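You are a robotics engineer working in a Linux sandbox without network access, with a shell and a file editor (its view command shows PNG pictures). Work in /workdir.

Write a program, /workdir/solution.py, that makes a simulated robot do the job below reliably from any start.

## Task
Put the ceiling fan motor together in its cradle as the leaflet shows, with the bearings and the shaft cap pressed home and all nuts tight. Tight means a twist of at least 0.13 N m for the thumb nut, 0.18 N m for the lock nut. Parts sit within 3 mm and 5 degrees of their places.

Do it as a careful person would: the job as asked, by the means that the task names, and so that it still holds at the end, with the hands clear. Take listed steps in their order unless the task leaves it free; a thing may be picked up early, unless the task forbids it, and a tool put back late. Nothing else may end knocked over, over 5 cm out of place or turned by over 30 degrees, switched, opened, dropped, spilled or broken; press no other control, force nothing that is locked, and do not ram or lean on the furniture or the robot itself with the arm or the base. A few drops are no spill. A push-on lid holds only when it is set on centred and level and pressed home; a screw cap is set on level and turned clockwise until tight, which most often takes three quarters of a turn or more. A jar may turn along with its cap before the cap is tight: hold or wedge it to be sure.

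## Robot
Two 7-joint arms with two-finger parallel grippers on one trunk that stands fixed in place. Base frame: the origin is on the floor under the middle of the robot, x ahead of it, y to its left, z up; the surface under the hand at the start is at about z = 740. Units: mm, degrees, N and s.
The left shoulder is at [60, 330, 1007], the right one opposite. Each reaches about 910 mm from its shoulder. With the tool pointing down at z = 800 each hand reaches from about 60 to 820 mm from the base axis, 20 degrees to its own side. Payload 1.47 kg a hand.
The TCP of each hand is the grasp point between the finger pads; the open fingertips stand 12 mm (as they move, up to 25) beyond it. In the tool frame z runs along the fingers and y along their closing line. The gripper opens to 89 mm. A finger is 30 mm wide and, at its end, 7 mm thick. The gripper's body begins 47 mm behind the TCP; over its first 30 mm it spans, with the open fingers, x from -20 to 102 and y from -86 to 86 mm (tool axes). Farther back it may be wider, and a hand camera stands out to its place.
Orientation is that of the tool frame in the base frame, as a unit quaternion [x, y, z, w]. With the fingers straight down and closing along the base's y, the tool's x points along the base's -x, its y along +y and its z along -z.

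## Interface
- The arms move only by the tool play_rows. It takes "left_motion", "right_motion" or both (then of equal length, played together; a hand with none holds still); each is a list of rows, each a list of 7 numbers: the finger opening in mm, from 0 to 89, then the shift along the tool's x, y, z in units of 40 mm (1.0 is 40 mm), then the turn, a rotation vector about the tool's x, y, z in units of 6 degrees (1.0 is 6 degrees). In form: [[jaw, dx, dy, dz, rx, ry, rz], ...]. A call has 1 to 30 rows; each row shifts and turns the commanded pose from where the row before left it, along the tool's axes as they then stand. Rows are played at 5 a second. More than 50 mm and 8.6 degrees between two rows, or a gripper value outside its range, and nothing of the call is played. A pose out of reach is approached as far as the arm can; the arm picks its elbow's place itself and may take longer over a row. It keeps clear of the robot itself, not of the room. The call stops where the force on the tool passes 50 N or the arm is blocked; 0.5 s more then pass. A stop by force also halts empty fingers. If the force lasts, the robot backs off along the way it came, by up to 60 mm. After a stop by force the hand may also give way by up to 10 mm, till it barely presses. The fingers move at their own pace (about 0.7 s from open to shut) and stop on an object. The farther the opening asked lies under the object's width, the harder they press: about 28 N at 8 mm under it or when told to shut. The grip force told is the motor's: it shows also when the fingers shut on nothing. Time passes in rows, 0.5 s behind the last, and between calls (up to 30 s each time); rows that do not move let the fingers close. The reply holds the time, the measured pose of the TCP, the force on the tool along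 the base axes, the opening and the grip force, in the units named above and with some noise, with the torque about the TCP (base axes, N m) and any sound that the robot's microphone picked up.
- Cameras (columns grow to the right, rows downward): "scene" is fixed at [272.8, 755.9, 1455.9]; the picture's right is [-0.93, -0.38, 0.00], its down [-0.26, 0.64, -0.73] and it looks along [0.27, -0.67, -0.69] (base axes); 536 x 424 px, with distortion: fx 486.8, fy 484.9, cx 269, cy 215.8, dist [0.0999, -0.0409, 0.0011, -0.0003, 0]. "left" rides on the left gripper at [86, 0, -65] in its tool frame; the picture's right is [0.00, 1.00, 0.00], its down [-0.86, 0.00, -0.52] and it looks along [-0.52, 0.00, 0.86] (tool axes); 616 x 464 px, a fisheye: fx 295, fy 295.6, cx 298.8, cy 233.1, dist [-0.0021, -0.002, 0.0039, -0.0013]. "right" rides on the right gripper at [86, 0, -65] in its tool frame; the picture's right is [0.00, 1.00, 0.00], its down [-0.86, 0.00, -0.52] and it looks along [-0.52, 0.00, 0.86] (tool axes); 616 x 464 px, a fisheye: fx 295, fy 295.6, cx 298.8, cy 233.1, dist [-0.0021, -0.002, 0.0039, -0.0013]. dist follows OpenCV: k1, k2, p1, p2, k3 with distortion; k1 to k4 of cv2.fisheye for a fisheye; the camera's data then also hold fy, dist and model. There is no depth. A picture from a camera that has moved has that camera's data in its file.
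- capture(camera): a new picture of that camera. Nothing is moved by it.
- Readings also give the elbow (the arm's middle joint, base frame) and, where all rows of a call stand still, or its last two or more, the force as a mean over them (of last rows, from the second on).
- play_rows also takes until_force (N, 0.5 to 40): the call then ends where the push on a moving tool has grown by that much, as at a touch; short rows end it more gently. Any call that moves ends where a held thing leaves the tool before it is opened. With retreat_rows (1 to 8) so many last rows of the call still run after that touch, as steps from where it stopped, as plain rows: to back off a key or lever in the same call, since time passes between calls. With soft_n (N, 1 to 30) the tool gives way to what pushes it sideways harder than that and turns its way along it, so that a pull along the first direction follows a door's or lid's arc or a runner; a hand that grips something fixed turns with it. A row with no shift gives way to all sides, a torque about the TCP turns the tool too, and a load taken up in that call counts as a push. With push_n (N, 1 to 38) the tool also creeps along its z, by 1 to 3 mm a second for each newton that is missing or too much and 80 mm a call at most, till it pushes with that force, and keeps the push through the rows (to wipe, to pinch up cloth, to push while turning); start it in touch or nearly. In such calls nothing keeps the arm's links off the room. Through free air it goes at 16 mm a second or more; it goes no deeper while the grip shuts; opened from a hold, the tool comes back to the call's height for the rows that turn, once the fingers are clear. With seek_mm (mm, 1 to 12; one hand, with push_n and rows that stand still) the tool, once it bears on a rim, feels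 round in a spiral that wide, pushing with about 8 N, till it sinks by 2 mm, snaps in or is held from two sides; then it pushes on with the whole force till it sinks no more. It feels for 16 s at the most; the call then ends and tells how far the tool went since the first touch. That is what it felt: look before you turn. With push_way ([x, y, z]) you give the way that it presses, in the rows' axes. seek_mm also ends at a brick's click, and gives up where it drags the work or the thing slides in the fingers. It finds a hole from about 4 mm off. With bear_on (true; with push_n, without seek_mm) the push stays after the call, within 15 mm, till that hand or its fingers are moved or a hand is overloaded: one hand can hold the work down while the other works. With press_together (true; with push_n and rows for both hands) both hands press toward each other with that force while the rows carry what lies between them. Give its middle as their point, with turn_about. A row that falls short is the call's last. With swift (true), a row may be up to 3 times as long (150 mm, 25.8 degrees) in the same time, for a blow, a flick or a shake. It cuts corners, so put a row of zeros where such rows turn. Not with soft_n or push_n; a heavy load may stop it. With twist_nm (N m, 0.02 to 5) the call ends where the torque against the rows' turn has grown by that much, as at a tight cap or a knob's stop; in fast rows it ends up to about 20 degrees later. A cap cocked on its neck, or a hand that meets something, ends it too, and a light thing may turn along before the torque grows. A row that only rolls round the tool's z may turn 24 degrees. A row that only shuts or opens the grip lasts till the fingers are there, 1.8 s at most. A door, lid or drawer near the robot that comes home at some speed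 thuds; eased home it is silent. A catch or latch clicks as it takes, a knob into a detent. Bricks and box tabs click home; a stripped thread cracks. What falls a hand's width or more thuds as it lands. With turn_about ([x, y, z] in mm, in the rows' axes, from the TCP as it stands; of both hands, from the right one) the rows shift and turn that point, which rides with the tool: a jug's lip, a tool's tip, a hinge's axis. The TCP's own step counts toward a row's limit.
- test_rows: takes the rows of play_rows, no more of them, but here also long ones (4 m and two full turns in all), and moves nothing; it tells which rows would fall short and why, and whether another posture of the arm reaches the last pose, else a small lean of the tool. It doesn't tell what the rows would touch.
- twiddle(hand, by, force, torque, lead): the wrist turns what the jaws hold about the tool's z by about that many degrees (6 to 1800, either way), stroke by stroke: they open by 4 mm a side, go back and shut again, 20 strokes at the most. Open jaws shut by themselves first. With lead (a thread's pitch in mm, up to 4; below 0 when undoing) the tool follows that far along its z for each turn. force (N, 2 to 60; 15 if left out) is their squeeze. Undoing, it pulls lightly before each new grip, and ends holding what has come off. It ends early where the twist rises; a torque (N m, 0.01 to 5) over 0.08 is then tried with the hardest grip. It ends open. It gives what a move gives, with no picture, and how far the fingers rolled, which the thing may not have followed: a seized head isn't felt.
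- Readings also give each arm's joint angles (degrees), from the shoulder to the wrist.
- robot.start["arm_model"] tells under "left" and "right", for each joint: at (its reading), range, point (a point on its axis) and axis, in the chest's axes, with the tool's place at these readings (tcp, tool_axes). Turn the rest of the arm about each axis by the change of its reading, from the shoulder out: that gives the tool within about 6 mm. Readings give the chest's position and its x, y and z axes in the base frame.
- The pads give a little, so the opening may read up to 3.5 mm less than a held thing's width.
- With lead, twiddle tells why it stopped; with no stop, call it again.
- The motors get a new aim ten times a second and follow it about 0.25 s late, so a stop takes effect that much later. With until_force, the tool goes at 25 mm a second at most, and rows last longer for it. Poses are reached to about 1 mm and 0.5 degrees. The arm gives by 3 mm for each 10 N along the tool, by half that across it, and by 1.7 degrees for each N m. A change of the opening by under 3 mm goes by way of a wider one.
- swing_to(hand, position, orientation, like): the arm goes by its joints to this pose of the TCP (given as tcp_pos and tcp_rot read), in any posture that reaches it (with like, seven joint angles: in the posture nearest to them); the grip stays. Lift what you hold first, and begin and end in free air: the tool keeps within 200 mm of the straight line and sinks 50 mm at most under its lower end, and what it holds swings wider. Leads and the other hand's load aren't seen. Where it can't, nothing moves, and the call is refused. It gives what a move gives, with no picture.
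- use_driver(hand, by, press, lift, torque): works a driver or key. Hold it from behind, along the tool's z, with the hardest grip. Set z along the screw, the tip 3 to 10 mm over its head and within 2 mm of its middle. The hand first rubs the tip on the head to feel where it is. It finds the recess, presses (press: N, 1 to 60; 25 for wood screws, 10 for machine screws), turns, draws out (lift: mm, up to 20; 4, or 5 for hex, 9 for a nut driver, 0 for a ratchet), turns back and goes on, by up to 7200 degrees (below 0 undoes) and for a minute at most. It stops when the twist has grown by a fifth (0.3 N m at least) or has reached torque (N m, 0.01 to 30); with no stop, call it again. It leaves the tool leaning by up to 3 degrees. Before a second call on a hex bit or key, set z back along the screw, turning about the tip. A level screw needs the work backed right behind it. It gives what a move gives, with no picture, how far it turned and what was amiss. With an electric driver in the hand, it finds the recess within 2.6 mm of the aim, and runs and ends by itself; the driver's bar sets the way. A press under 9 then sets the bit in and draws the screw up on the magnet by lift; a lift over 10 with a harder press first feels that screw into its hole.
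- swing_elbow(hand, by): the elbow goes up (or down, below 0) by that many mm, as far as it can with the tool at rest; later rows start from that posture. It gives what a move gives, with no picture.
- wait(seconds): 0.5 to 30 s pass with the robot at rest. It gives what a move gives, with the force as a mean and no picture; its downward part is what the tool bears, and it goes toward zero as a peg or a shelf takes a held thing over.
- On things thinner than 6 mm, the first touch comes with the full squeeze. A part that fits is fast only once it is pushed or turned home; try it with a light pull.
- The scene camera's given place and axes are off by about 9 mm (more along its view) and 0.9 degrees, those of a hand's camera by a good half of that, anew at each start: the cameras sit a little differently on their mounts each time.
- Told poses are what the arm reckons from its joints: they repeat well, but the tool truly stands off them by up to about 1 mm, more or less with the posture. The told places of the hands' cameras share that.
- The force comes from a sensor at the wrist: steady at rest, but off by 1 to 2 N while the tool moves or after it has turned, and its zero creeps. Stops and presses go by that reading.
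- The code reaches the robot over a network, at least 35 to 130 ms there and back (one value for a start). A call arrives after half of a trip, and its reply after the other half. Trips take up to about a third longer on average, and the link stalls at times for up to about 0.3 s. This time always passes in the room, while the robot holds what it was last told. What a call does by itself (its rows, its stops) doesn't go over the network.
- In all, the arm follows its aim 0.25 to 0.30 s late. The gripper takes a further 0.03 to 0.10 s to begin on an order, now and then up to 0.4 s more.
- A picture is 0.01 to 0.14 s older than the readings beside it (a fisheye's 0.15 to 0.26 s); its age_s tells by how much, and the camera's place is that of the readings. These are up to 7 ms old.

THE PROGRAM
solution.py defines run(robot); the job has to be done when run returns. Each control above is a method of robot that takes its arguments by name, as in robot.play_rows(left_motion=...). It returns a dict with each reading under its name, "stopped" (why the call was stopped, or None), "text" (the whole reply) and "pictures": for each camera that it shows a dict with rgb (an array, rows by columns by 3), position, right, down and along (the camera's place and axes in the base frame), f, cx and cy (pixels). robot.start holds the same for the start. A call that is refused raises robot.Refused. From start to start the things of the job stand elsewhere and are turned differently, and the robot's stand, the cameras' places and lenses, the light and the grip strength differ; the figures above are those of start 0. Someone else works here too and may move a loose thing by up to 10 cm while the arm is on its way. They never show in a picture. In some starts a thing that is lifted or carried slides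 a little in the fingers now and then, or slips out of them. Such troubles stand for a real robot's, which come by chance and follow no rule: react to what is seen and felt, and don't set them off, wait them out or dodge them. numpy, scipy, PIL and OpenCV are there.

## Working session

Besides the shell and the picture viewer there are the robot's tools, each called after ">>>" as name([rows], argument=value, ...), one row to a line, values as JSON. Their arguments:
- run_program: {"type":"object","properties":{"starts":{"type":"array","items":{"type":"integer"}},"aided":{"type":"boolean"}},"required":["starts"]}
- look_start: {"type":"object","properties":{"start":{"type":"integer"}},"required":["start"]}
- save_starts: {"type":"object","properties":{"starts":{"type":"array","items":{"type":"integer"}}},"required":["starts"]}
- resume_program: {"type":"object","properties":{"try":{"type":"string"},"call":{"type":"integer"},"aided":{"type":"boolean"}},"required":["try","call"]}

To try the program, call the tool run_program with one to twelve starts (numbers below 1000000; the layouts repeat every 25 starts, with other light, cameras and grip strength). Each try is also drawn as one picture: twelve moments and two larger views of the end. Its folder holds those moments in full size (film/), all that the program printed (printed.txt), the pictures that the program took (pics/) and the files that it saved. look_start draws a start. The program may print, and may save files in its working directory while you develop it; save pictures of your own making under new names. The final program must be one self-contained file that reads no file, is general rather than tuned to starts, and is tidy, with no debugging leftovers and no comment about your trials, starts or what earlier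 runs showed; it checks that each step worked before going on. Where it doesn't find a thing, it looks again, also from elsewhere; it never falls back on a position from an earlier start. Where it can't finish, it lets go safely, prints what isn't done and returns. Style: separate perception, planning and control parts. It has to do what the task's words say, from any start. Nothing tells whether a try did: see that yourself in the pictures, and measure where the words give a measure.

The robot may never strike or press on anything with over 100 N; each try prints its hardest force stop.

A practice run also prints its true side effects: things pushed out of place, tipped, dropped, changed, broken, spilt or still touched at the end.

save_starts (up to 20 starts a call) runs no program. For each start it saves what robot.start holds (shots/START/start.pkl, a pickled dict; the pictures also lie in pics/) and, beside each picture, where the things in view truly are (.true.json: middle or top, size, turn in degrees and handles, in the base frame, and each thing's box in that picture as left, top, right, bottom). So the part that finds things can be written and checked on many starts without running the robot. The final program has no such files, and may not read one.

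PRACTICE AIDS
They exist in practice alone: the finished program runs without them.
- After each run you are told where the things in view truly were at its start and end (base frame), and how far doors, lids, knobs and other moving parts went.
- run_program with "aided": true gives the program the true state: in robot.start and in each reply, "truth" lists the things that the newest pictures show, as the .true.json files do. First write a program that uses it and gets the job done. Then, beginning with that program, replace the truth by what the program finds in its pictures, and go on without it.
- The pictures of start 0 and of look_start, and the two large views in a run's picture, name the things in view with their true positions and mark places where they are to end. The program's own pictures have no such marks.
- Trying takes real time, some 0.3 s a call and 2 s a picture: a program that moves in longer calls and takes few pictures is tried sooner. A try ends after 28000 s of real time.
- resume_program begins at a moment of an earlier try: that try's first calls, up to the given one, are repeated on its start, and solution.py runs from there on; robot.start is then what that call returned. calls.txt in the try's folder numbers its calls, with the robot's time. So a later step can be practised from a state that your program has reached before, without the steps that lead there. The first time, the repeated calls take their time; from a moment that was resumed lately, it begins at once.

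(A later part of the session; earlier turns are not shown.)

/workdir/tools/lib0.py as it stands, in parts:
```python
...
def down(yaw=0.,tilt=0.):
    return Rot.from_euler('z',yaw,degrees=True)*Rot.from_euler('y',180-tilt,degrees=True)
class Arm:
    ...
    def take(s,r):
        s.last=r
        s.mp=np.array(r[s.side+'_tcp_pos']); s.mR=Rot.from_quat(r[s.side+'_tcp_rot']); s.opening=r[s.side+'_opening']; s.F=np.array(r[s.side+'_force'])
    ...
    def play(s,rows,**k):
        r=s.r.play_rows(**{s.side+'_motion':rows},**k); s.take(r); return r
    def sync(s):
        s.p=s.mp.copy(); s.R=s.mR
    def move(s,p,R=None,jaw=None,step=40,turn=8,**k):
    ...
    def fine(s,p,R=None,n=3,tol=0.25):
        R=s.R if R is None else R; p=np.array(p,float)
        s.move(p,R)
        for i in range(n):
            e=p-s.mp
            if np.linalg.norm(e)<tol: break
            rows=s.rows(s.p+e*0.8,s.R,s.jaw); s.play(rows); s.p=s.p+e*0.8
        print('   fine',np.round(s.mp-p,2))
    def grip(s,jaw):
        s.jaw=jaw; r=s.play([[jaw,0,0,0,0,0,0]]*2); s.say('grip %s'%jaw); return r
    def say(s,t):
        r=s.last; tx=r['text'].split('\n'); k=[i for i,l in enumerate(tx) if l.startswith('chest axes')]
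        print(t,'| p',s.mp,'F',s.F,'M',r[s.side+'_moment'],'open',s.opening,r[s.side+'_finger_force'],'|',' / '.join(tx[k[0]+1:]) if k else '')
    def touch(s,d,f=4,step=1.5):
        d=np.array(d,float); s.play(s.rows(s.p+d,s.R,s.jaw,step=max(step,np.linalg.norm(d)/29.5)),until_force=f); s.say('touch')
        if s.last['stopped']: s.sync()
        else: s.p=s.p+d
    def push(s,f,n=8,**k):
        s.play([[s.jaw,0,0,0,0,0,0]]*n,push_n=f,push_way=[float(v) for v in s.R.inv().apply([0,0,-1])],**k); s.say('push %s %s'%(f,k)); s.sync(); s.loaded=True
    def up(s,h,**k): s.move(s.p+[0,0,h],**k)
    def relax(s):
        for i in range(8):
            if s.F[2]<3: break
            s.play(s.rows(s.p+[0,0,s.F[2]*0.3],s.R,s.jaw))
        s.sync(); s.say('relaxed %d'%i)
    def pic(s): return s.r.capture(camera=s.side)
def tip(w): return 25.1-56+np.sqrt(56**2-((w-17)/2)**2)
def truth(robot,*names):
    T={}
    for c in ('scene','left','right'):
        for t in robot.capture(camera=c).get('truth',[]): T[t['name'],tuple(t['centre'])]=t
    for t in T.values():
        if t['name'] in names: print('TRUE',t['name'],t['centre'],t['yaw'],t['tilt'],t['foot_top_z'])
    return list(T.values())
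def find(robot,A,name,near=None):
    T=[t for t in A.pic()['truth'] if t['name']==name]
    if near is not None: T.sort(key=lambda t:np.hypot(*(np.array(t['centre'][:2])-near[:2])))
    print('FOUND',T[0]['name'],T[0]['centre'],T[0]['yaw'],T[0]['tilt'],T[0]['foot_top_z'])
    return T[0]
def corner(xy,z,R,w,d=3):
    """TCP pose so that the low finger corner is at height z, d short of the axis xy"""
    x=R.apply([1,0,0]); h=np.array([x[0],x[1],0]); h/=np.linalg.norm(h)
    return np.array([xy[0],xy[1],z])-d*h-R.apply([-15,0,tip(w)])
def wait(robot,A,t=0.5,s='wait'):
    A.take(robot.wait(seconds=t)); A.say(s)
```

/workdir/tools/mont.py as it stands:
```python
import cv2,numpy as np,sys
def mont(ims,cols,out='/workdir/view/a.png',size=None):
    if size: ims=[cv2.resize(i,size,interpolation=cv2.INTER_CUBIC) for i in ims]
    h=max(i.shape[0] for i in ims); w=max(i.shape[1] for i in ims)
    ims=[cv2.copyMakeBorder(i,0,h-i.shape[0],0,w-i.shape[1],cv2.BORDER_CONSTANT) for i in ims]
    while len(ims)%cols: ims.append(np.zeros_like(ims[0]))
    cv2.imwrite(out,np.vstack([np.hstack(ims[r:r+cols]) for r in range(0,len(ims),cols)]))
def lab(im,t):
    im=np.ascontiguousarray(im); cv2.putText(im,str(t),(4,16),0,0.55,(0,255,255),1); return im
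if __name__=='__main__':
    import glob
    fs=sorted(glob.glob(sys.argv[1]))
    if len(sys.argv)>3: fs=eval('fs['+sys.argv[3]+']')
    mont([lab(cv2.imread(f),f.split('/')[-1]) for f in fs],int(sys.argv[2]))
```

View /workdir/view/a.png

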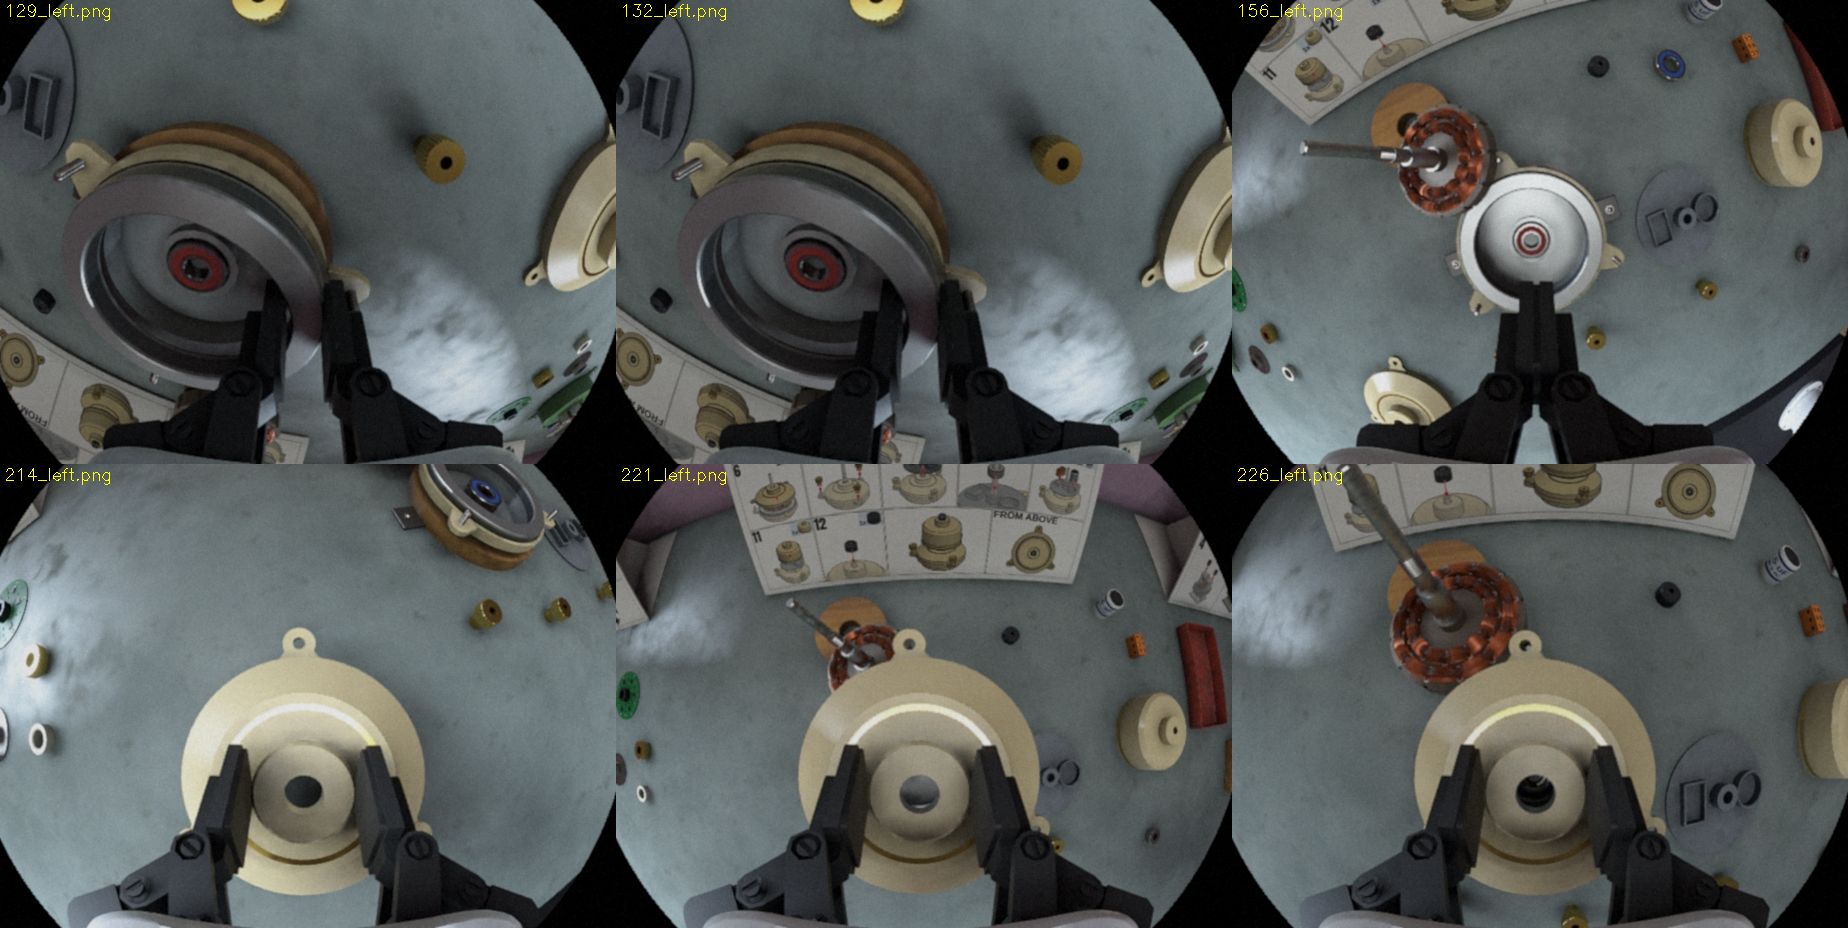

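```bash
cd /workdir; sed -n 110,135p runs/009_start0/calls.txt | tr '\n' ';'; python3 - <<'E'
import cv2,numpy as np
a=[cv2.imread(f'/workdir/runs/00{i}_start0/pics/000_left.png').astype(float) for i in (4,5,6,7)]+[cv2.imread('/workdir/shots/0/pics/000_left.png').astype(float)]
for b in a: print(b.mean((0,1)).round(1),cv2.phaseCorrelate(a[0][280:,:,1].copy(),b[280:,:,1].copy()))
E
```

```text
110 122.8 s play_rows;111 125.0 s play_rows;112 125.1 s capture;113 127.9 s play_rows;114 129.0 s play_rows;115 129.0 s capture;116 129.1 s capture;117 129.2 s capture;118 133.2 s play_rows;119 133.3 s capture;120 134.8 s play_rows;121 135.8 s play_rows;122 136.6 s play_rows;123 137.4 s play_rows;124 138.3 s play_rows;125 139.7 s play_rows;126 141.5 s play_rows;127 142.6 s wait;128 144.7 s play_rows;129 145.7 s play_rows;130 147.3 s play_rows;131 148.2 s play_rows;132 149.0 s play_rows;133 149.1 s capture;134 150.4 s play_rows;135 151.3 s play_rows;[111.8 111.8 105.7] ((0.5, 0.0), 1.0000000000000002)
[111.8 111.8 105.7] ((0.5, 0.0), 1.0000000000000002)
[111.8 111.8 105.7] ((0.5, 0.0), 1.0000000000000002)
[111.8 111.8 105.7] ((0.5, 0.0), 1.0000000000000002)
[111.8 111.8 105.7] ((0.5, 0.0), 1.0000000000000002)
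```

```bash
cd /workdir; cat tools/lib0.py > solution.py; cat >> solution.py <<'E'
def run(robot):
    L=Arm(robot,'left'); Rr=Arm(robot,'right')
    C=np.array([582.7,70.])
    L.move([600,200,960],down(160,-20),40)
    c=find(robot,L,'wound fan stator')['centre']
    p=np.array([*c[:2],878.])-L.R.apply([0,0,10]); L.move(p+[0,0,50]); L.fine(p); L.grip(0); L.up(50,step=15); wait(robot,L)
    p=np.array([*C,880.])-L.R.apply([0,0,10]); L.move(p+[0,0,50],step=15); L.fine(p+[0,0,35]); c=find(robot,L,'wound fan stator')['centre']; assert L.opening>5; L.fine(L.mp+[*(C-c[:2]),0])
    L.touch([0,0,-40],6); L.push(10,seek_mm=4); wait(robot,L); L.relax(); L.grip(30); L.up(50); truth(robot,'wound fan stator','red bearing')
    L.move([450,300,1000],down(120))
    R=down(-160,-38); Rr.move([550,-200,900],R,50)
    c=find(robot,Rr,'blue bearing')['centre']; p=corner(c,742,R,35)
    Rr.move(p+[0,0,40]); c=find(robot,Rr,'blue bearing')['centre']; p=corner(c,742,R,35); Rr.fine(p); Rr.grip(0); Rr.up(30)
    Rr.move([600,-100,950]); p=corner(C-[1,0],915,R,35); Rr.move(p+[0,0,10]); Rr.fine(p); find(robot,Rr,'blue bearing'); assert Rr.opening>5
    Rr.touch([0,0,-60],3); Rr.touch([0,0,-70],3); Rr.push(8); Rr.relax(); Rr.grip(45); Rr.up(130);  truth(robot,'blue bearing','wound fan stator')
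    Rr.move([450,-300,1000])
    t=find(robot,L,'top cover'); a=np.radians(t['yaw']); c=np.array(t['centre'][:2])-9.5*np.array([-np.sin(a),np.cos(a)])
    yaw=160; R=down(yaw,-38); p=corner(c,767.5,R,42); L.move(p+[0,0,100],R,60); L.fine(p); L.grip(0); L.up(30); wait(robot,L); find(robot,L,'top cover')
    d=(-90-t['yaw']+60)%120-60; R=down(yaw+d-1.5,-38); print(d)
    L.move([450,250,990]); p=corner(C+[0,-0.5],940,R,42); L.move(p+[0,0,5],R); L.fine(p); find(robot,L,'top cover');  assert L.opening>5
    L.touch([0,0,-60],3); L.pic(); L.touch([0,0,-80],5); find(robot,L,'top cover')
    L.push(8); find(robot,L,'top cover')
E
```

```text
(no output)
```

>>> resume_program(try="009_start0", call=117, aided=true)

```text
start 0: the program ran to its end; ended at 259 s after 81 calls; force stops 0; side effects: fan cover is still touched; picture: runs/010_start0/film.png
truly, at the start (base frame, mm): rotor ring middle [711.0, 403.0, 748.0], turned -102.0 degrees; wound fan stator middle [725.0, 140.0, 825.0], turned -90.0 degrees; top cover middle [420.0, 312.0, 760.0], turned 12.0 degrees; capacitor carrier middle [548.0, -84.0, 748.0], turned -87.0 degrees; round capacitor middle [763.0, -196.0, 762.0], turned -70.0 degrees; terminal block middle [709.0, -244.0, 752.0], turned 94.0 degrees; canopy middle [589.0, -246.0, 774.0], turned -95.0 degrees; thumb nut middle [462.0, 43.0, 752.0], turned 96.0 degrees; thumb nut middle [477.0, 139.0, 752.0], turned 152.0 degrees; thumb nut middle [463.0, -92.0, 752.0], turned 140.0 degrees; red bearing middle [416.0, 85.0, 745.0], turned -180.0 degrees; blue bearing middle [703.0, -126.0, 745.0], turned 5.0 degrees; lock nut middle [432.0, -272.0, 747.0], turned -127.0 degrees; shaft cap middle [718.0, -49.0, 747.0],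 turned -34.0 degrees; bottom cover middle [591.0, 70.0, 771.0], turned -90.0 degrees; black knob nut middle [502.0, -520.0, 858.0], turned -90.0 degrees
truly, at the end (base frame, mm): rotor ring middle [583.0, 70.0, 778.0], turned -105.0 degrees; wound fan stator middle [583.0, 70.0, 829.0], turned -89.0 degrees; top cover middle [579.0, 77.0, 813.0], turned 29.0 degrees; capacitor carrier middle [548.0, -84.0, 748.0], turned -87.0 degrees; round capacitor middle [763.0, -196.0, 762.0], turned -70.0 degrees; terminal block middle [709.0, -244.0, 752.0], turned 94.0 degrees; canopy middle [589.0, -246.0, 774.0], turned -95.0 degrees; thumb nut middle [462.0, 43.0, 752.0], turned 96.0 degrees; thumb nut middle [477.0, 139.0, 752.0], turned 152.0 degrees; thumb nut middle [463.0, -92.0, 752.0], turned 140.0 degrees; blue bearing middle [583.0, 70.0, 799.0], turned 5.0 degrees; lock nut middle [432.0, -272.0, 747.0], turned -127.0 degrees; shaft cap middle [718.0, -49.0, 747.0], turned -34.0 degrees; bottom cover middle [592.0, 70.0, 771.0], turned -90.0 degrees; wooden stator ring middle [724.0, 140.0, 750.0], turned -90.0 degrees; black knob nut middle [502.0, -520.0, 858.0], turned -90.0 degrees

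touch | p [577.1  67.9 883.9] F [-0.2  0.  -0.5] M [-0.01, -0.03, 0.0] open 33.6 28.3 | 
touch | p [576.6  68.  823.7] F [-0.2  0.  -1.6] M [0.04, 0.0, 0.02] open 33.6 27.9 | heard: snap / stopped in row 28 (right hand): the force on the tool changed by as much as was asked; the commanded pose now lies on the row's line, as far along as the tool got
push 8 {} | p [577.1  68.1 823.7] F [-3.4 -2.   7.1] M [-0.06, 0.12, 0.02] open 33.6 28.2 | 
relaxed 3 | p [577.1  68.1 823.7] F [-0.8 -0.5  2. ] M [0.02, -0.02, 0.01] open 33.6 27.6 | 
grip 45 | p [577.3  68.1 822.7] F [ 0.  -0.3  0. ] M [0.03, -0.01, 0.02] open 45.1 0.1 | 
right to [577.1  68.1 953.7] err [-0.7  0.7 -0.9] rot [-0.  -0.1  0.1] F [0.1 0.3 0.4] open 45.1 
TRUE wound fan stator [583.0, 70.0, 829.0] -89.0 0 [754.0, 904.0]
TRUE blue bearing [583.0, 70.0, 799.0] 5.0 0 [794.0, 805.0]
right to [ 450 -300 1000] err [-1.1 -0.1 -1.9] rot [ 0.1 -0.1  0.1] F [ 0.2  0.1 -0.2] open 45.1 
FOUND top cover [420.0, 312.0, 760.0] 12.0 0 [740.0, 780.0]
left to [416.6 304.7 895.4] err [ 0.8  0.5 -0.9] rot [0.2 0.4 0.2] F [ 0.3 -0.2  0.2] open 59.5 
left to [416.6 304.7 795.4] err [ 0.5  1.2 -1. ] rot [-0.   0.3  0. ] F [ 0.1 -0.5 -0.3] open 59.5 
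   fine [-0.16  0.42  0.3 ]
grip 0 | p [416.4 304.9 795.8] F [ 0.9 -0.8 -0.1] M [0.17, 0.05, 0.01] open 43.9 28.0 | 
left to [416.3 304.  826.6] err [-0.2  0.5 -1.3] rot [0.  0.6 0. ] F [-0.2 -0.5 -2.4] open 43.9 
wait | p [417.1 304.7 825.9] F [-0.1 -0.4 -2.3] M [0.07, 0.0, 0.04] open 43.9 28.0 | 
FOUND top cover [420.0, 311.0, 790.0] 12.0 0 [770.0, 810.0]
18.0
left to [450 250 990] err [ 1.7  0.3 -1.6] rot [-0.1  0.6  0.1] F [ 0.3 -0.4 -2.4] open 43.9 
left to [576.9  69.9 972.9] err [ 2.  -1.  -3.1] rot [ 0.2  0.4 -0.1] F [ 0.1 -0.1 -2.5] open 43.9 
left to [576.9  69.9 967.9] err [ 1.4  0.7 -3.6] rot [0.1 0.5 0. ] F [ 0.2 -0.3 -2.3] open 43.9 
   fine [-0.05  0.05 -0.2 ]
FOUND top cover [577.0, 77.0, 932.0] 28.0 0 [912.0, 952.0]
touch | p [577.3  70.5 907. ] F [ 0.4  0.3 -2.3] M [-0.02, 0.06, -0.03] open 43.9 27.4 | 
touch | p [578.4  70.5 848.9] F [-0.3 -0.3 -1.8] M [0.04, 0.02, 0.05] open 43.9 27.3 | stopped in row 25 (left hand): the force on the tool changed by as much as was asked; the commanded pose now lies on the row's line, as far along as the tool got
FOUND top cover [578.0, 77.0, 814.0] 28.0 0 [793.0, 834.0]
push 8 {} | p [578.4  70.1 848.5] F [-1.2  1.   5.8] M [0.19, 0.05, 0.17] open 43.9 27.9 | 
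FOUND top cover [579.0, 77.0, 813.0] 29.0 1 [792.0, 834.0]
```

```bash
cd /workdir; tail -1 runs/010*/calls.txt; cat >> tools/lib0.py <<'E'
def swivel(A,C,angs,**k):
    rows=[]; p,R=A.p,A.R; c=np.array([*C,0.])
    for a in angs:
        Q=Rot.from_euler('z',a,degrees=True); p2=c+Q.apply(p-c); R2=Q*R
        rows.append([float(v) for v in [A.jaw,*(R.inv().apply(p2-p)/40),*((R.inv()*R2).as_rotvec(degrees=True)/6)]]); p,R=p2,R2
    A.play(rows,**k); A.say('swivel'); A.sync()
def way(A): return [float(v) for v in A.R.inv().apply([0,0,-1])]
def hand_yaw(A):
    x=A.mR.apply([-1,0,0]); return np.degrees(np.arctan2(x[1],x[0]))
E
cat tools/lib0.py > solution.py; cat >> solution.py <<'E'
def run(robot):
    L=Arm(robot,'left'); Rr=Arm(robot,'right'); L.jaw=0
    C=np.array([582.7,70.])
    L.pic()
    for i in range(5):
        swivel(L,C,[0.15]*4+[0,0],push_n=5,push_way=way(L)); t=find(robot,L,'top cover')
        if t['foot_top_z'][0]<790: break
    L.push(8,n=12); find(robot,L,'top cover'); L.push(14); L.relax(); L.grip(52); L.up(130); truth(robot,'top cover','bottom cover')
    L.move([450,150,980],down(120),40); c=find(robot,L,'thumb nut',[477,139])['centre']
    L.move([*c[:2],830]); c=find(robot,L,'thumb nut',[477,139])['centre']; L.fine([*c[:2],753+tip(19)]); L.grip(0); L.up(70); L.pic()
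    S=C+75*np.array([np.cos(np.radians(120)),np.sin(np.radians(120))])
    L.move([450,200,850],down(300-360+360-0)) if 0 else None
    L.move([500,200,850],down(210)); L.move([*S,850]); L.fine([*S,800+13+tip(19)]); find(robot,L,'thumb nut',S)
    L.touch([0,0,-20],3); find(robot,L,'thumb nut',S); L.push(8,seek_mm=3); find(robot,L,'thumb nut',S)
E
```

```text
198 259.4 s capture
```

>>> resume_program(try="010_start0", call=198, aided=true)

```text
start 0: the program ran to its end; ended at 301 s after 35 calls; force stops 0; side effects: fan nut is still touched; picture: runs/011_start0/film.png
truly, at the start (base frame, mm): rotor ring middle [711.0, 403.0, 748.0], turned -102.0 degrees; wound fan stator middle [725.0, 140.0, 825.0], turned -90.0 degrees; top cover middle [420.0, 312.0, 760.0], turned 12.0 degrees; capacitor carrier middle [548.0, -84.0, 748.0], turned -87.0 degrees; round capacitor middle [763.0, -196.0, 762.0], turned -70.0 degrees; terminal block middle [709.0, -244.0, 752.0], turned 94.0 degrees; canopy middle [589.0, -246.0, 774.0], turned -95.0 degrees; thumb nut middle [462.0, 43.0, 752.0], turned 96.0 degrees; thumb nut middle [477.0, 139.0, 752.0], turned 152.0 degrees; thumb nut middle [463.0, -92.0, 752.0], turned 140.0 degrees; red bearing middle [416.0, 85.0, 745.0], turned -180.0 degrees; blue bearing middle [703.0, -126.0, 745.0], turned 5.0 degrees; lock nut middle [432.0, -272.0, 747.0], turned -127.0 degrees; shaft cap middle [718.0, -49.0, 747.0], turned -34.0 degrees; bottom cover middle [591.0, 70.0, 771.0], turned -90.0 degrees; black knob nut middle [502.0, -520.0, 858.0], turned -90.0 degrees
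truly, at the end (base frame, mm): wound fan stator middle [582.0, 71.0, 829.0], turned -89.0 degrees; top cover middle [577.0, 78.0, 798.0], turned 30.0 degrees; capacitor carrier middle [548.0, -84.0, 748.0], turned -87.0 degrees; round capacitor middle [763.0, -196.0, 762.0], turned -70.0 degrees; terminal block middle [709.0, -244.0, 752.0], turned 94.0 degrees; canopy middle [589.0, -246.0, 774.0], turned -95.0 degrees; thumb nut middle [462.0, 43.0, 752.0], turned 96.0 degrees; thumb nut middle [545.0, 135.0, 800.0], turned -117.0 degrees; thumb nut middle [463.0, -92.0, 752.0], turned 140.0 degrees; lock nut middle [432.0, -272.0, 747.0], turned -127.0 degrees; shaft cap middle [718.0, -49.0, 747.0], turned -34.0 degrees; bottom cover middle [591.0, 71.0, 771.0], turned -90.0 degrees; wooden stator ring middle [724.0, 140.0, 750.0], turned -90.0 degrees; black knob nut middle [502.0, -520.0, 858.0], turned -90.0 degrees; bearing bridge middle [502.0, -560.0, 837.0], turned -90.0 degrees; new armature middle [502.0, -560.0, 807.0], turned -90.0 degrees
swivel | p [577.5  70.9 845.7] F [-0.3  1.6 -1.2] M [0.08, 0.02, 0.12] open 43.9 27.6 | 
FOUND top cover [578.0, 78.0, 810.0] 29.0 2 [787.0, 833.0]
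push 8 {} | p [578.2  70.7 833.6] F [-0.8  2.7  5.4] M [0.07, 0.09, 0.11] open 43.9 27.9 | 
FOUND top cover [578.0, 77.0, 798.0] 30.0 0 [778.0, 818.0]
push 14 {} | p [578.1  70.6 833.5] F [-3.5  5.1 12.3] M [0.06, 0.12, 0.06] open 43.9 28.2 | 
relaxed 2 | p [578.2  70.5 833.6] F [1.9 1.9 2.3] M [-0.1, 0.01, 0.0] open 43.9 28.1 | 
grip 52 | p [578.   70.6 833.6] F [ 0.1 -0.2  0.6] M [0.02, 0.07, 0.01] open 51.6 0.2 | 
left to [578.2  70.5 963.6] err [-1.1 -0.7 -2.1] rot [0. 0. 0.] F [-0.4  0.   0.2] open 51.6 
TRUE top cover [578.0, 77.0, 798.0] 30.0 0 [778.0, 818.0]
TRUE bottom cover [592.0, 70.0, 771.0] -90.0 0 [748.0, 794.0]
left to [450 150 980] err [ 0.   0.2 -1.4] rot [-0.  -0.  -0.3] F [-0.4 -0.5  0. ] open 39.6 
FOUND thumb nut [477.0, 139.0, 752.0] 152.0 0 [740.0, 765.0]
left to [477. 139. 830.] err [ 0.9 -1.1 -1. ] rot [ 0.1  0.1 -0.3] F [-0.3 -0.7  0.1] open 39.6 
FOUND thumb nut [477.0, 139.0, 752.0] 152.0 0 [740.0, 765.0]
left to [477.  139.  778.1] err [ 1.  -0.1 -1.9] rot [ 0.1  0.1 -0.2] F [-0.1 -0.2  0. ] open 39.6 
   fine [ 0.3  -0.3   0.91]
grip 0 | p [477.3 138.7 778.9] F [-0.2 -0.5  0. ] M [0.06, -0.03, 0.0] open 19.2 27.4 | 
left to [476.7 138.9 850.1] err [-0.2 -0.2 -1.8] rot [ 0.1 -0.1 -0.3] F [ 0.2 -0.1 -0.3] open 19.2 
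left to [500 200 850] err [ 0.1  0.  -1.8] rot [-0.   0.1 -0.5] F [-0.2 -0.3 -0.2] open 19.2 
left to [545.2 135.  850. ] err [ 0.6 -0.5 -1.3] rot [-0.   0.1 -0.5] F [-0.1 -1.  -0.5] open 19.2 
left to [545.2 135.  838.1] err [-0.5 -0.3 -1.3] rot [-0.   0.1 -0.5] F [-0.2 -0.3 -0.1] open 19.2 
   fine [ 0.7  -0.95  0.41]
FOUND thumb nut [545.0, 133.0, 812.0] -118.0 0 [800.0, 825.0]
touch | p [545.5 134.9 826.2] F [ 0.7 -0.2  0.4] M [0.09, 0.06, 0.02] open 19.2 28.2 | stopped in row 10 (left hand): the force on the tool changed by as much as was asked; the commanded pose now lies on the row's line, as far along as the tool got
FOUND thumb nut [545.0, 133.0, 800.0] -117.0 0 [788.0, 813.0]
push 8 {'seek_mm': 3} | p [544.8 136.2 825.9] F [ 1.6 -0.7  0.5] M [0.1, 0.03, -0.01] open 19.2 28.0 | stopped in row 8 (left hand): it sank and bears again, or is held from two sides; the commanded pose is now the measured one
FOUND thumb nut [545.0, 135.0, 800.0] -117.0 0 [788.0, 813.0]
```

```bash
cd /workdir; cat tools/lib0.py > solution.py; cat >> solution.py <<'E'
def run(robot):
    L=Arm(robot,'left'); Rr=Arm(robot,'right')
    Rr.move([400,-400,1050])
    L.move([450,200,900],down(150),40); c=find(robot,L,'thumb nut',[477,139])['centre']
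    L.fine([*c[:2],757+tip(19)],n=0); L.grip(0)
    for by in (30,1000):
        L.take(robot.twiddle(hand='left',by=by)); L.say('tw'); print(L.last['time'],hand_yaw(L)); find(robot,L,'thumb nut',[477,139])
E
```

```text
(no output)
```

>>> run_program(starts=[0], aided=true)

```text
start 0: the program ran to its end; ended at 76 s after 9 calls; force stops 0; side effects: none; picture: runs/012_start0/film.png
truly, at the start (base frame, mm): rotor ring middle [711.0, 403.0, 748.0], turned -102.0 degrees; wound fan stator middle [725.0, 140.0, 825.0], turned -90.0 degrees; top cover middle [420.0, 312.0, 760.0], turned 12.0 degrees; capacitor carrier middle [548.0, -84.0, 748.0], turned -87.0 degrees; round capacitor middle [763.0, -196.0, 762.0], turned -70.0 degrees; terminal block middle [709.0, -244.0, 752.0], turned 94.0 degrees; canopy middle [589.0, -246.0, 774.0], turned -95.0 degrees; thumb nut middle [462.0, 43.0, 752.0], turned 96.0 degrees; thumb nut middle [477.0, 139.0, 752.0], turned 152.0 degrees; thumb nut middle [463.0, -92.0, 752.0], turned 140.0 degrees; red bearing middle [416.0, 85.0, 745.0], turned -180.0 degrees; blue bearing middle [703.0, -126.0, 745.0], turned 5.0 degrees; lock nut middle [432.0, -272.0, 747.0], turned -127.0 degrees; shaft cap middle [718.0, -49.0, 747.0], turned -34.0 degrees; bottom cover middle [591.0, 70.0, 771.0], turned -90.0 degrees; black knob nut middle [502.0, -520.0, 858.0], turned -90.0 degrees
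truly, at the end (base frame, mm): rotor ring middle [711.0, 403.0, 748.0], turned -102.0 degrees; wound fan stator middle [725.0, 140.0, 825.0], turned -90.0 degrees; top cover middle [420.0, 312.0, 760.0], turned 12.0 degrees; capacitor carrier middle [548.0, -84.0, 748.0], turned -87.0 degrees; round capacitor middle [763.0, -196.0, 762.0], turned -70.0 degrees; terminal block middle [709.0, -244.0, 752.0], turned 94.0 degrees; canopy middle [589.0, -246.0, 774.0], turned -95.0 degrees; thumb nut middle [462.0, 43.0, 752.0], turned 96.0 degrees; thumb nut middle [478.0, 139.0, 752.0], turned -161.0 degrees; thumb nut middle [463.0, -92.0, 752.0], turned 140.0 degrees; red bearing middle [416.0, 85.0, 745.0], turned -180.0 degrees; blue bearing middle [703.0, -126.0, 745.0], turned 5.0 degrees; lock nut middle [432.0, -272.0, 747.0], turned -127.0 degrees; shaft cap middle [718.0, -49.0, 747.0], turned -34.0 degrees; bottom cover middle [591.0, 70.0, 771.0], turned -90.0 degrees; black knob nut middle [502.0, -520.0, 858.0], turned -90.0 degrees
right to [ 400 -400 1050] err [ 0.7  0.4 -0.5] rot [0. 0. 0.] F [-0.1  0.   0. ] open 88.8 
left to [450 200 900] err [ 0.   0.1 -0.8] rot [0.1 0.1 0.2] F [-0.7 -0.2 -0.4] open 39.6 
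FOUND thumb nut [477.0, 139.0, 752.0] 152.0 0 [740.0, 765.0]
left to [477.  139.  782.1] err [ 0.2  0.  -0.7] rot [ 0.3  0.1 -0. ] F [-0.7 -0.2 -0.2] open 39.6 
   fine [ 0.2   0.   -0.69]
grip 0 | p [477.3 139.3 781. ] F [-1.2 -0.4 -0.3] M [-0.01, -0.16, -0.02] open 19.2 27.9 | 
tw | p [477.2 138.9 781. ] F [-0.4  0.2 -0.2] M [-0.06, -0.05, -0.01] open 29.3 0.1 | fingers rolled: 30.0 / strokes: 1
15.4 119.99828097976874
FOUND thumb nut [477.0, 138.0, 752.0] 121.0 0 [740.0, 765.0]
tw | p [476.5 139.4 783. ] F [ 0.   0.3 -0.3] M [-0.07, 0.0, 0.0] open 29.3 0.0 | fingers rolled: 1000.0 / strokes: 7
75.4 19.341070117441074
FOUND thumb nut [478.0, 139.0, 752.0] -161.0 0 [740.0, 765.0]
```

```bash
cd /workdir; cat runs/012*/calls.txt | tr '\n' ';'; python3 - <<'E'
import sys,glob; sys.path.insert(0,'/workdir/tools')
from mont import *
f=sorted(glob.glob('/workdir/runs/012_start0/film/*'))
mont([lab(cv2.imread(x)[60:330,250:520],x.split('/')[-1]) for x in f],6)
E
```

```text
1 2.6 s play_rows;2 7.1 s play_rows;3 7.2 s capture;4 8.6 s play_rows;5 10.0 s play_rows;6 15.4 s twiddle;7 15.4 s capture;8 75.4 s twiddle;9 75.5 s capture;
```

View /workdir/view/a.png

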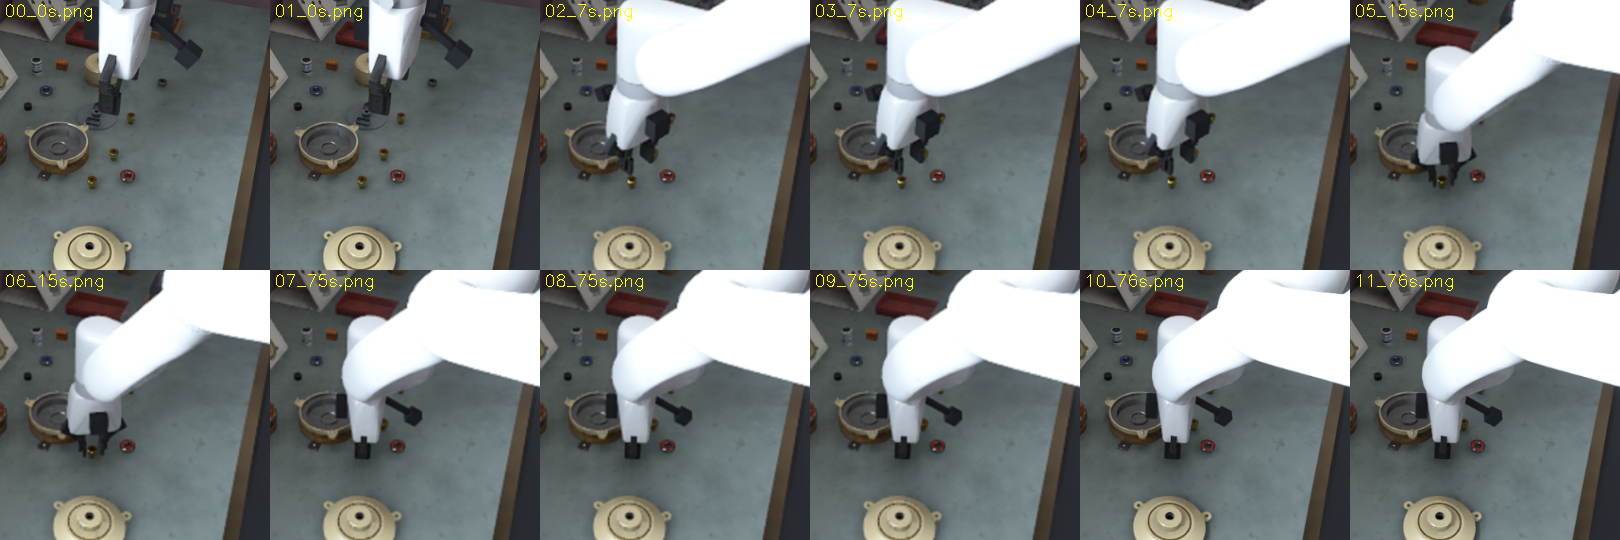

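```bash
cd /workdir; tail -1 runs/011*/calls.txt; cat tools/lib0.py > solution.py; cat >> solution.py <<'E'
def tw(robot,L,S,name,**k):
    L.take(robot.twiddle(hand=L.side,**k)); L.say('tw %s'%k); L.sync(); L.jaw=L.opening; print(L.last['time'],hand_yaw(L)); find(robot,L,name,S)
def run(robot):
    L=Arm(robot,'left'); Rr=Arm(robot,'right'); L.jaw=0
    C=np.array([582.7,70.]); S=np.array([545,135])
    L.move(L.p,down(310)); L.say('turned')
    tw(robot,L,S,'thumb nut',by=300,lead=0.8,torque=0.16)
    L.move(L.p,down(310));
    tw(robot,L,S,'thumb nut',by=1800,lead=0.8,torque=0.16)
    L.move(L.p,down(310));
    tw(robot,L,S,'thumb nut',by=1800,lead=0.8,torque=0.16)
    L.move(L.p,down(310));
    L.grip(0); L.play([[0,0,0,0,0,0,0.25]]*20,twist_nm=0.15); L.say('twist'); L.sync(); print(hand_yaw(L)); wait(robot,L); find(robot,L,'thumb nut',S)
    L.grip(30); L.up(40); truth(robot,'top cover','bottom cover')
E
```

```text
233 300.7 s capture
```

>>> resume_program(try="011_start0", call=233, aided=true)

```text
start 0: the program ran to its end; ended at 461 s after 19 calls; force stops 0; side effects: none; picture: runs/013_start0/film.png
truly, at the start (base frame, mm): rotor ring middle [711.0, 403.0, 748.0], turned -102.0 degrees; wound fan stator middle [725.0, 140.0, 825.0], turned -90.0 degrees; top cover middle [420.0, 312.0, 760.0], turned 12.0 degrees; capacitor carrier middle [548.0, -84.0, 748.0], turned -87.0 degrees; round capacitor middle [763.0, -196.0, 762.0], turned -70.0 degrees; terminal block middle [709.0, -244.0, 752.0], turned 94.0 degrees; canopy middle [589.0, -246.0, 774.0], turned -95.0 degrees; thumb nut middle [462.0, 43.0, 752.0], turned 96.0 degrees; thumb nut middle [477.0, 139.0, 752.0], turned 152.0 degrees; thumb nut middle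 [463.0, -92.0, 752.0], turned 140.0 degrees; red bearing middle [416.0, 85.0, 745.0], turned -180.0 degrees; blue bearing middle [703.0, -126.0, 745.0], turned 5.0 degrees; lock nut middle [432.0, -272.0, 747.0], turned -127.0 degrees; shaft cap middle [718.0, -49.0, 747.0], turned -34.0 degrees; bottom cover middle [591.0, 70.0, 771.0], turned -90.0 degrees; black knob nut middle [502.0, -520.0, 858.0], turned -90.0 degrees
truly, at the end (base frame, mm): wound fan stator middle [582.0, 70.0, 829.0], turned -87.0 degrees; top cover middle [577.0, 79.0, 798.0], turned 30.0 degrees; capacitor carrier middle [548.0, -84.0, 748.0], turned -87.0 degrees; round capacitor middle [763.0, -196.0, 762.0], turned -70.0 degrees; terminal block middle [709.0, -244.0, 752.0], turned 94.0 degrees; canopy middle [589.0, -246.0, 774.0], turned -95.0 degrees; thumb nut middle [462.0, 43.0, 752.0], turned 96.0 degrees; thumb nut middle [545.0, 134.0, 796.0], turned -64.0 degrees; thumb nut middle [463.0, -92.0, 752.0], turned 140.0 degrees; lock nut middle [432.0, -272.0, 747.0], turned -127.0 degrees; shaft cap middle [718.0, -49.0, 747.0], turned -34.0 degrees; bottom cover middle [591.0, 70.0, 771.0], turned -90.0 degrees; wooden stator ring middle [724.0, 140.0, 750.0], turned -90.0 degrees; black knob nut middle [502.0, -520.0, 858.0], turned -90.0 degrees; bearing bridge middle [502.0, -560.0, 837.0], turned -90.0 degrees; new armature middle [502.0, -560.0, 807.0], turned -90.0 degrees
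left to [545.  136.3 826. ] err [-1.  -0.5 -0.3] rot [0.  0.  0.6] F [-1.9 -1.7 -0.1] open 19.7 
turned | p [544.  135.8 825.7] F [-1.9 -1.7 -0.1] M [0.0, 0.1, -0.03] open 19.7 28.6 | 
tw {'by': 300, 'lead': 0.8, 'torque': 0.16} | p [545.1 135.4 824.8] F [ 0.9  0.  -0.1] M [0.06, 0.13, 0.02] open 29.5 0.2 | fingers rolled: 300.0 / strokes: 2
313.4 10.212524077777228
FOUND thumb nut [545.0, 135.0, 800.0] -56.0 0 [787.0, 812.0]
left to [545.1 135.4 824.8] err [ 0.3  0.1 -0.4] rot [-0.  -0.1 -0.2] F [ 1.4  0.  -0.5] open 29.5 
tw {'by': 1800, 'lead': 0.8, 'torque': 0.16} | p [544.7 135.5 823.1] F [ 1.2 -0.1  0.1] M [0.1, 0.16, 0.02] open 30.5 0.1 | fingers rolled: 881.0 / strokes: 8
382.8 -53.847204491397804
FOUND thumb nut [544.0, 134.0, 798.0] 126.0 0 [785.0, 810.0]
left to [544.7 135.5 823.1] err [-0.5 -0.7  0.6] rot [ 0.1 -0.   0.2] F [ 1.5  0.3 -0.4] open 30.5 
tw {'by': 1800, 'lead': 0.8, 'torque': 0.16} | p [544.2 135.7 823.3] F [ 1.8  0.2 -0.5] M [0.04, 0.24, 0.03] open 29.3 0.0 | fingers rolled: 891.0 / strokes: 8
450.5 -53.7452535741013
FOUND thumb nut [544.0, 134.0, 796.0] -53.0 0 [783.0, 808.0]
left to [544.2 135.7 823.3] err [-1.  -0.3 -0.2] rot [0.  0.1 0.1] F [ 1.5  0.  -0.1] open 29.3 
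grip 0 | p [543.2 135.4 823.2] F [1.9 0.  0. ] M [0.1, 0.23, 0.02] open 19.2 27.7 | 
twist | p [543.8 136.  823.1] F [  1.7 -13.3   3.2] M [-0.27, -0.02, -0.01] open 19.2 27.6 | 
-62.51598058412464
wait | p [543.9 136.1 823.1] F [  1.9 -13.1   3.2] M [-0.28, 0.0, -0.02] open 19.2 28.7 | 
FOUND thumb nut [545.0, 135.0, 795.0] -64.0 0 [783.0, 808.0]
grip 30 | p [543.9 136.  823.2] F [-0.4  0.3 -0.4] M [-0.04, -0.05, 0.01] open 30.5 0.1 | 
left to [543.8 136.  863.1] err [ 0.4  5.8 -3.9] rot [0.9 0.4 0.5] F [-0.4  0.5  0. ] open 30.5 
   SHORT: chest axes: [[1.0, 0.0, 0.0], [0.0, 1.0, 0.0], [0.0, 0.0, 1.0]]
TRUE top cover [577.0, 79.0, 798.0] 30.0 0 [778.0, 818.0]
TRUE bottom cover [591.0, 70.0, 771.0] -90.0 0 [748.0, 794.0]
```

```bash
cd /workdir; ls -ld --time-style=full-iso runs/*/ | cut -c40-; cat tools/lib0.py > solution.py; cat >> solution.py <<'E'
def tw(robot,L,S,name,**k):
    L.take(robot.twiddle(hand=L.side,**k)); L.say('tw %s'%k); L.sync(); L.jaw=L.opening; print(L.last['time'],hand_yaw(L)); find(robot,L,name,S)
def run(robot):
    L=Arm(robot,'left'); Rr=Arm(robot,'right'); L.jaw=0
    C=np.array([582.7,70.]); S=np.array([545,135])
    L.move(L.p,down(320)); L.say('turned')
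    for i in range(20):
        r=L.play([[0,0,0,0,0,0,0]]+[[0,0,0,0.8*20/360/40,0,0,20/6]]*8,twist_nm=0.08); L.say('stroke %d yaw %.1f t %.1f'%(i,hand_yaw(L),r['time']))
        if r['stopped']: break
        L.play([[27,0,0,0,0,0,0]]+[[27,0,0,0,0,0,-20/6]]*8)
    wait(robot,L); find(robot,L,'thumb nut',S)
    for i in range(6):
        L.play([[0,0,0,0,0,0,3/6]]*3+[[0,0,0,0,0,0,0]]*3); L.say('more %.1f'%hand_yaw(L)); t=find(robot,L,'thumb nut',S)
E
```

```text
3 04:44:54.884612051 +0000 runs/003_start6/
3 04:48:48.272621895 +0000 runs/004_start0/
3 04:51:23.976628463 +0000 runs/005_start0/
3 04:57:56.672645026 +0000 runs/006_start0/
3 05:01:42.304654543 +0000 runs/007_start0/
3 05:07:59.696670461 +0000 runs/008_start0/
3 05:12:49.032682664 +0000 runs/009_start0/
3 05:18:17.804696531 +0000 runs/010_start0/
3 05:23:58.712710910 +0000 runs/011_start0/
3 05:27:15.088719193 +0000 runs/012_start0/
3 05:38:21.068747283 +0000 runs/013_start0/
```

>>> resume_program(try="011_start0", call=233, aided=true)

```text
start 0: the program ran to its end; ended at 392 s after 42 calls; force stops 0; side effects: fan nut is still touched; picture: runs/014_start0/film.png
truly, at the start (base frame, mm): rotor ring middle [711.0, 403.0, 748.0], turned -102.0 degrees; wound fan stator middle [725.0, 140.0, 825.0], turned -90.0 degrees; top cover middle [420.0, 312.0, 760.0], turned 12.0 degrees; capacitor carrier middle [548.0, -84.0, 748.0], turned -87.0 degrees; round capacitor middle [763.0, -196.0, 762.0], turned -70.0 degrees; terminal block middle [709.0, -244.0, 752.0], turned 94.0 degrees; canopy middle [589.0, -246.0, 774.0], turned -95.0 degrees; thumb nut middle [462.0, 43.0, 752.0], turned 96.0 degrees; thumb nut middle [477.0, 139.0, 752.0], turned 152.0 degrees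; thumb nut middle [463.0, -92.0, 752.0], turned 140.0 degrees; red bearing middle [416.0, 85.0, 745.0], turned -180.0 degrees; blue bearing middle [703.0, -126.0, 745.0], turned 5.0 degrees; lock nut middle [432.0, -272.0, 747.0], turned -127.0 degrees; shaft cap middle [718.0, -49.0, 747.0], turned -34.0 degrees; bottom cover middle [591.0, 70.0, 771.0], turned -90.0 degrees; black knob nut middle [502.0, -520.0, 858.0], turned -90.0 degrees
truly, at the end (base frame, mm): wound fan stator middle [582.0, 71.0, 829.0], turned -89.0 degrees; top cover middle [577.0, 78.0, 798.0], turned 29.0 degrees; capacitor carrier middle [548.0, -84.0, 748.0], turned -87.0 degrees; round capacitor middle [763.0, -196.0, 762.0], turned -70.0 degrees; terminal block middle [709.0, -244.0, 752.0], turned 94.0 degrees; canopy middle [589.0, -246.0, 774.0], turned -95.0 degrees; thumb nut middle [462.0, 43.0, 752.0], turned 96.0 degrees; thumb nut middle [545.0, 135.0, 795.0], turned -151.0 degrees; thumb nut middle [463.0, -92.0, 752.0], turned 140.0 degrees; lock nut middle [432.0, -272.0, 747.0], turned -127.0 degrees; shaft cap middle [718.0, -49.0, 747.0], turned -34.0 degrees; bottom cover middle [591.0, 70.0, 771.0], turned -90.0 degrees; wooden stator ring middle [724.0, 140.0, 750.0], turned -90.0 degrees; black knob nut middle [502.0, -520.0, 858.0], turned -90.0 degrees; bearing bridge middle [502.0, -560.0, 837.0], turned -90.0 degrees; new armature middle [502.0, -560.0, 807.0], turned -90.0 degrees
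.6 | p [544.7 135.8 825.3] F [ 2.5 -2.4 -0.1] M [-0.05, 0.02, 0.01] open 19.2 27.9 | 
stroke 3 yaw 159.7 t 322.9 | p [545.6 135.7 825.4] F [ 3.1 -2.5 -0.2] M [0.02, -0.12, 0.0] open 19.9 27.6 | 
stroke 4 yaw 159.8 t 328.5 | p [545.4 135.6 825.3] F [ 3.7 -2.   0.1] M [-0.04, -0.18, 0.02] open 19.2 27.7 | 
stroke 5 yaw 159.9 t 334.2 | p [545.4 135.9 825.7] F [ 1.3 -2.1 -0.3] M [-0.05, -0.15, 0.01] open 19.9 28.2 | 
stroke 6 yaw 159.6 t 339.8 | p [545.6 135.7 825.7] F [ 1.6 -1.   0.4] M [-0.04, -0.09, -0.01] open 19.7 27.4 | 
stroke 7 yaw 159.6 t 345.5 | p [545.5 135.7 825.4] F [ 1.4 -1.8  0.3] M [-0.01, -0.13, 0.01] open 19.7 27.7 | 
stroke 8 yaw 159.7 t 350.8 | p [545.6 135.7 825.6] F [ 2.3 -1.7 -0.2] M [0.06, -0.17, 0.0] open 19.7 27.5 | 
stroke 9 yaw 159.5 t 356.4 | p [544.6 136.  825.4] F [ 2.2 -2.4  0.3] M [0.0, -0.18, 0.01] open 19.2 27.8 | 
stroke 10 yaw 159.9 t 362.5 | p [545.5 135.7 825.2] F [ 2.2 -1.7  0.6] M [0.02, -0.09, 0.01] open 19.9 27.8 | 
stroke 11 yaw 159.6 t 368.1 | p [545.7 135.7 825.4] F [ 4.5 -1.8  0.2] M [0.07, -0.15, 0.0] open 19.2 28.0 | 
stroke 12 yaw 159.6 t 374.2 | p [545.4 135.8 825.1] F [ 2.2 -2.4 -0.2] M [0.07, -0.15, 0.01] open 19.9 27.4 | 
stroke 13 yaw -120.0 t 378.9 | p [545.3 136.4 825.9] F [-0.1 -0.7  0.2] M [0.05, 0.0, -0.08] open 19.2 28.3 | stopped in row 7 (left hand): the torque grew by the amount asked; the commanded pose is now the measured one
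wait | p [545.3 136.4 825.9] F [-0.4 -0.4  0.3] M [0.04, -0.01, 0.0] open 19.2 27.6 | 
FOUND thumb nut [545.0, 135.0, 795.0] -119.0 0 [783.0, 808.0]
more -129.2 | p [545.4 136.3 825.9] F [-0.2 -0.6  0.3] M [0.05, -0.04, 0.04] open 19.2 28.3 | 
FOUND thumb nut [545.0, 135.0, 795.0] -128.0 0 [783.0, 808.0]
more -138.1 | p [545.5 136.3 825.9] F [ 0.  -0.6  0.3] M [0.04, -0.04, 0.07] open 19.2 27.6 | 
FOUND thumb nut [545.0, 135.0, 795.0] -137.0 0 [783.0, 808.0]
more -147.0 | p [545.6 136.3 825.9] F [-0.2 -0.4 -0.1] M [0.04, -0.07, 0.1] open 19.2 28.0 | 
FOUND thumb nut [545.0, 135.0, 795.0] -144.0 0 [783.0, 808.0]
more -156.1 | p [545.6 136.1 825.8] F [ 2.4 -0.5  0.2] M [0.08, -0.05, 0.13] open 19.7 28.0 | 
FOUND thumb nut [545.0, 135.0, 795.0] -150.0 0 [783.0, 808.0]
more -164.9 | p [545.2 136.  825.8] F [ 0.  -0.6  0.4] M [0.03, -0.03, 0.08] open 19.9 28.0 | 
FOUND thumb nut [545.0, 135.0, 795.0] -151.0 0 [783.0, 808.0]
more -173.8 | p [545.2 135.9 825.8] F [ 0.3 -0.2  0.2] M [0.02, -0.01, 0.05] open 19.9 27.4 | 
FOUND thumb nut [545.0, 135.0, 795.0] -151.0 0 [783.0, 808.0]
```

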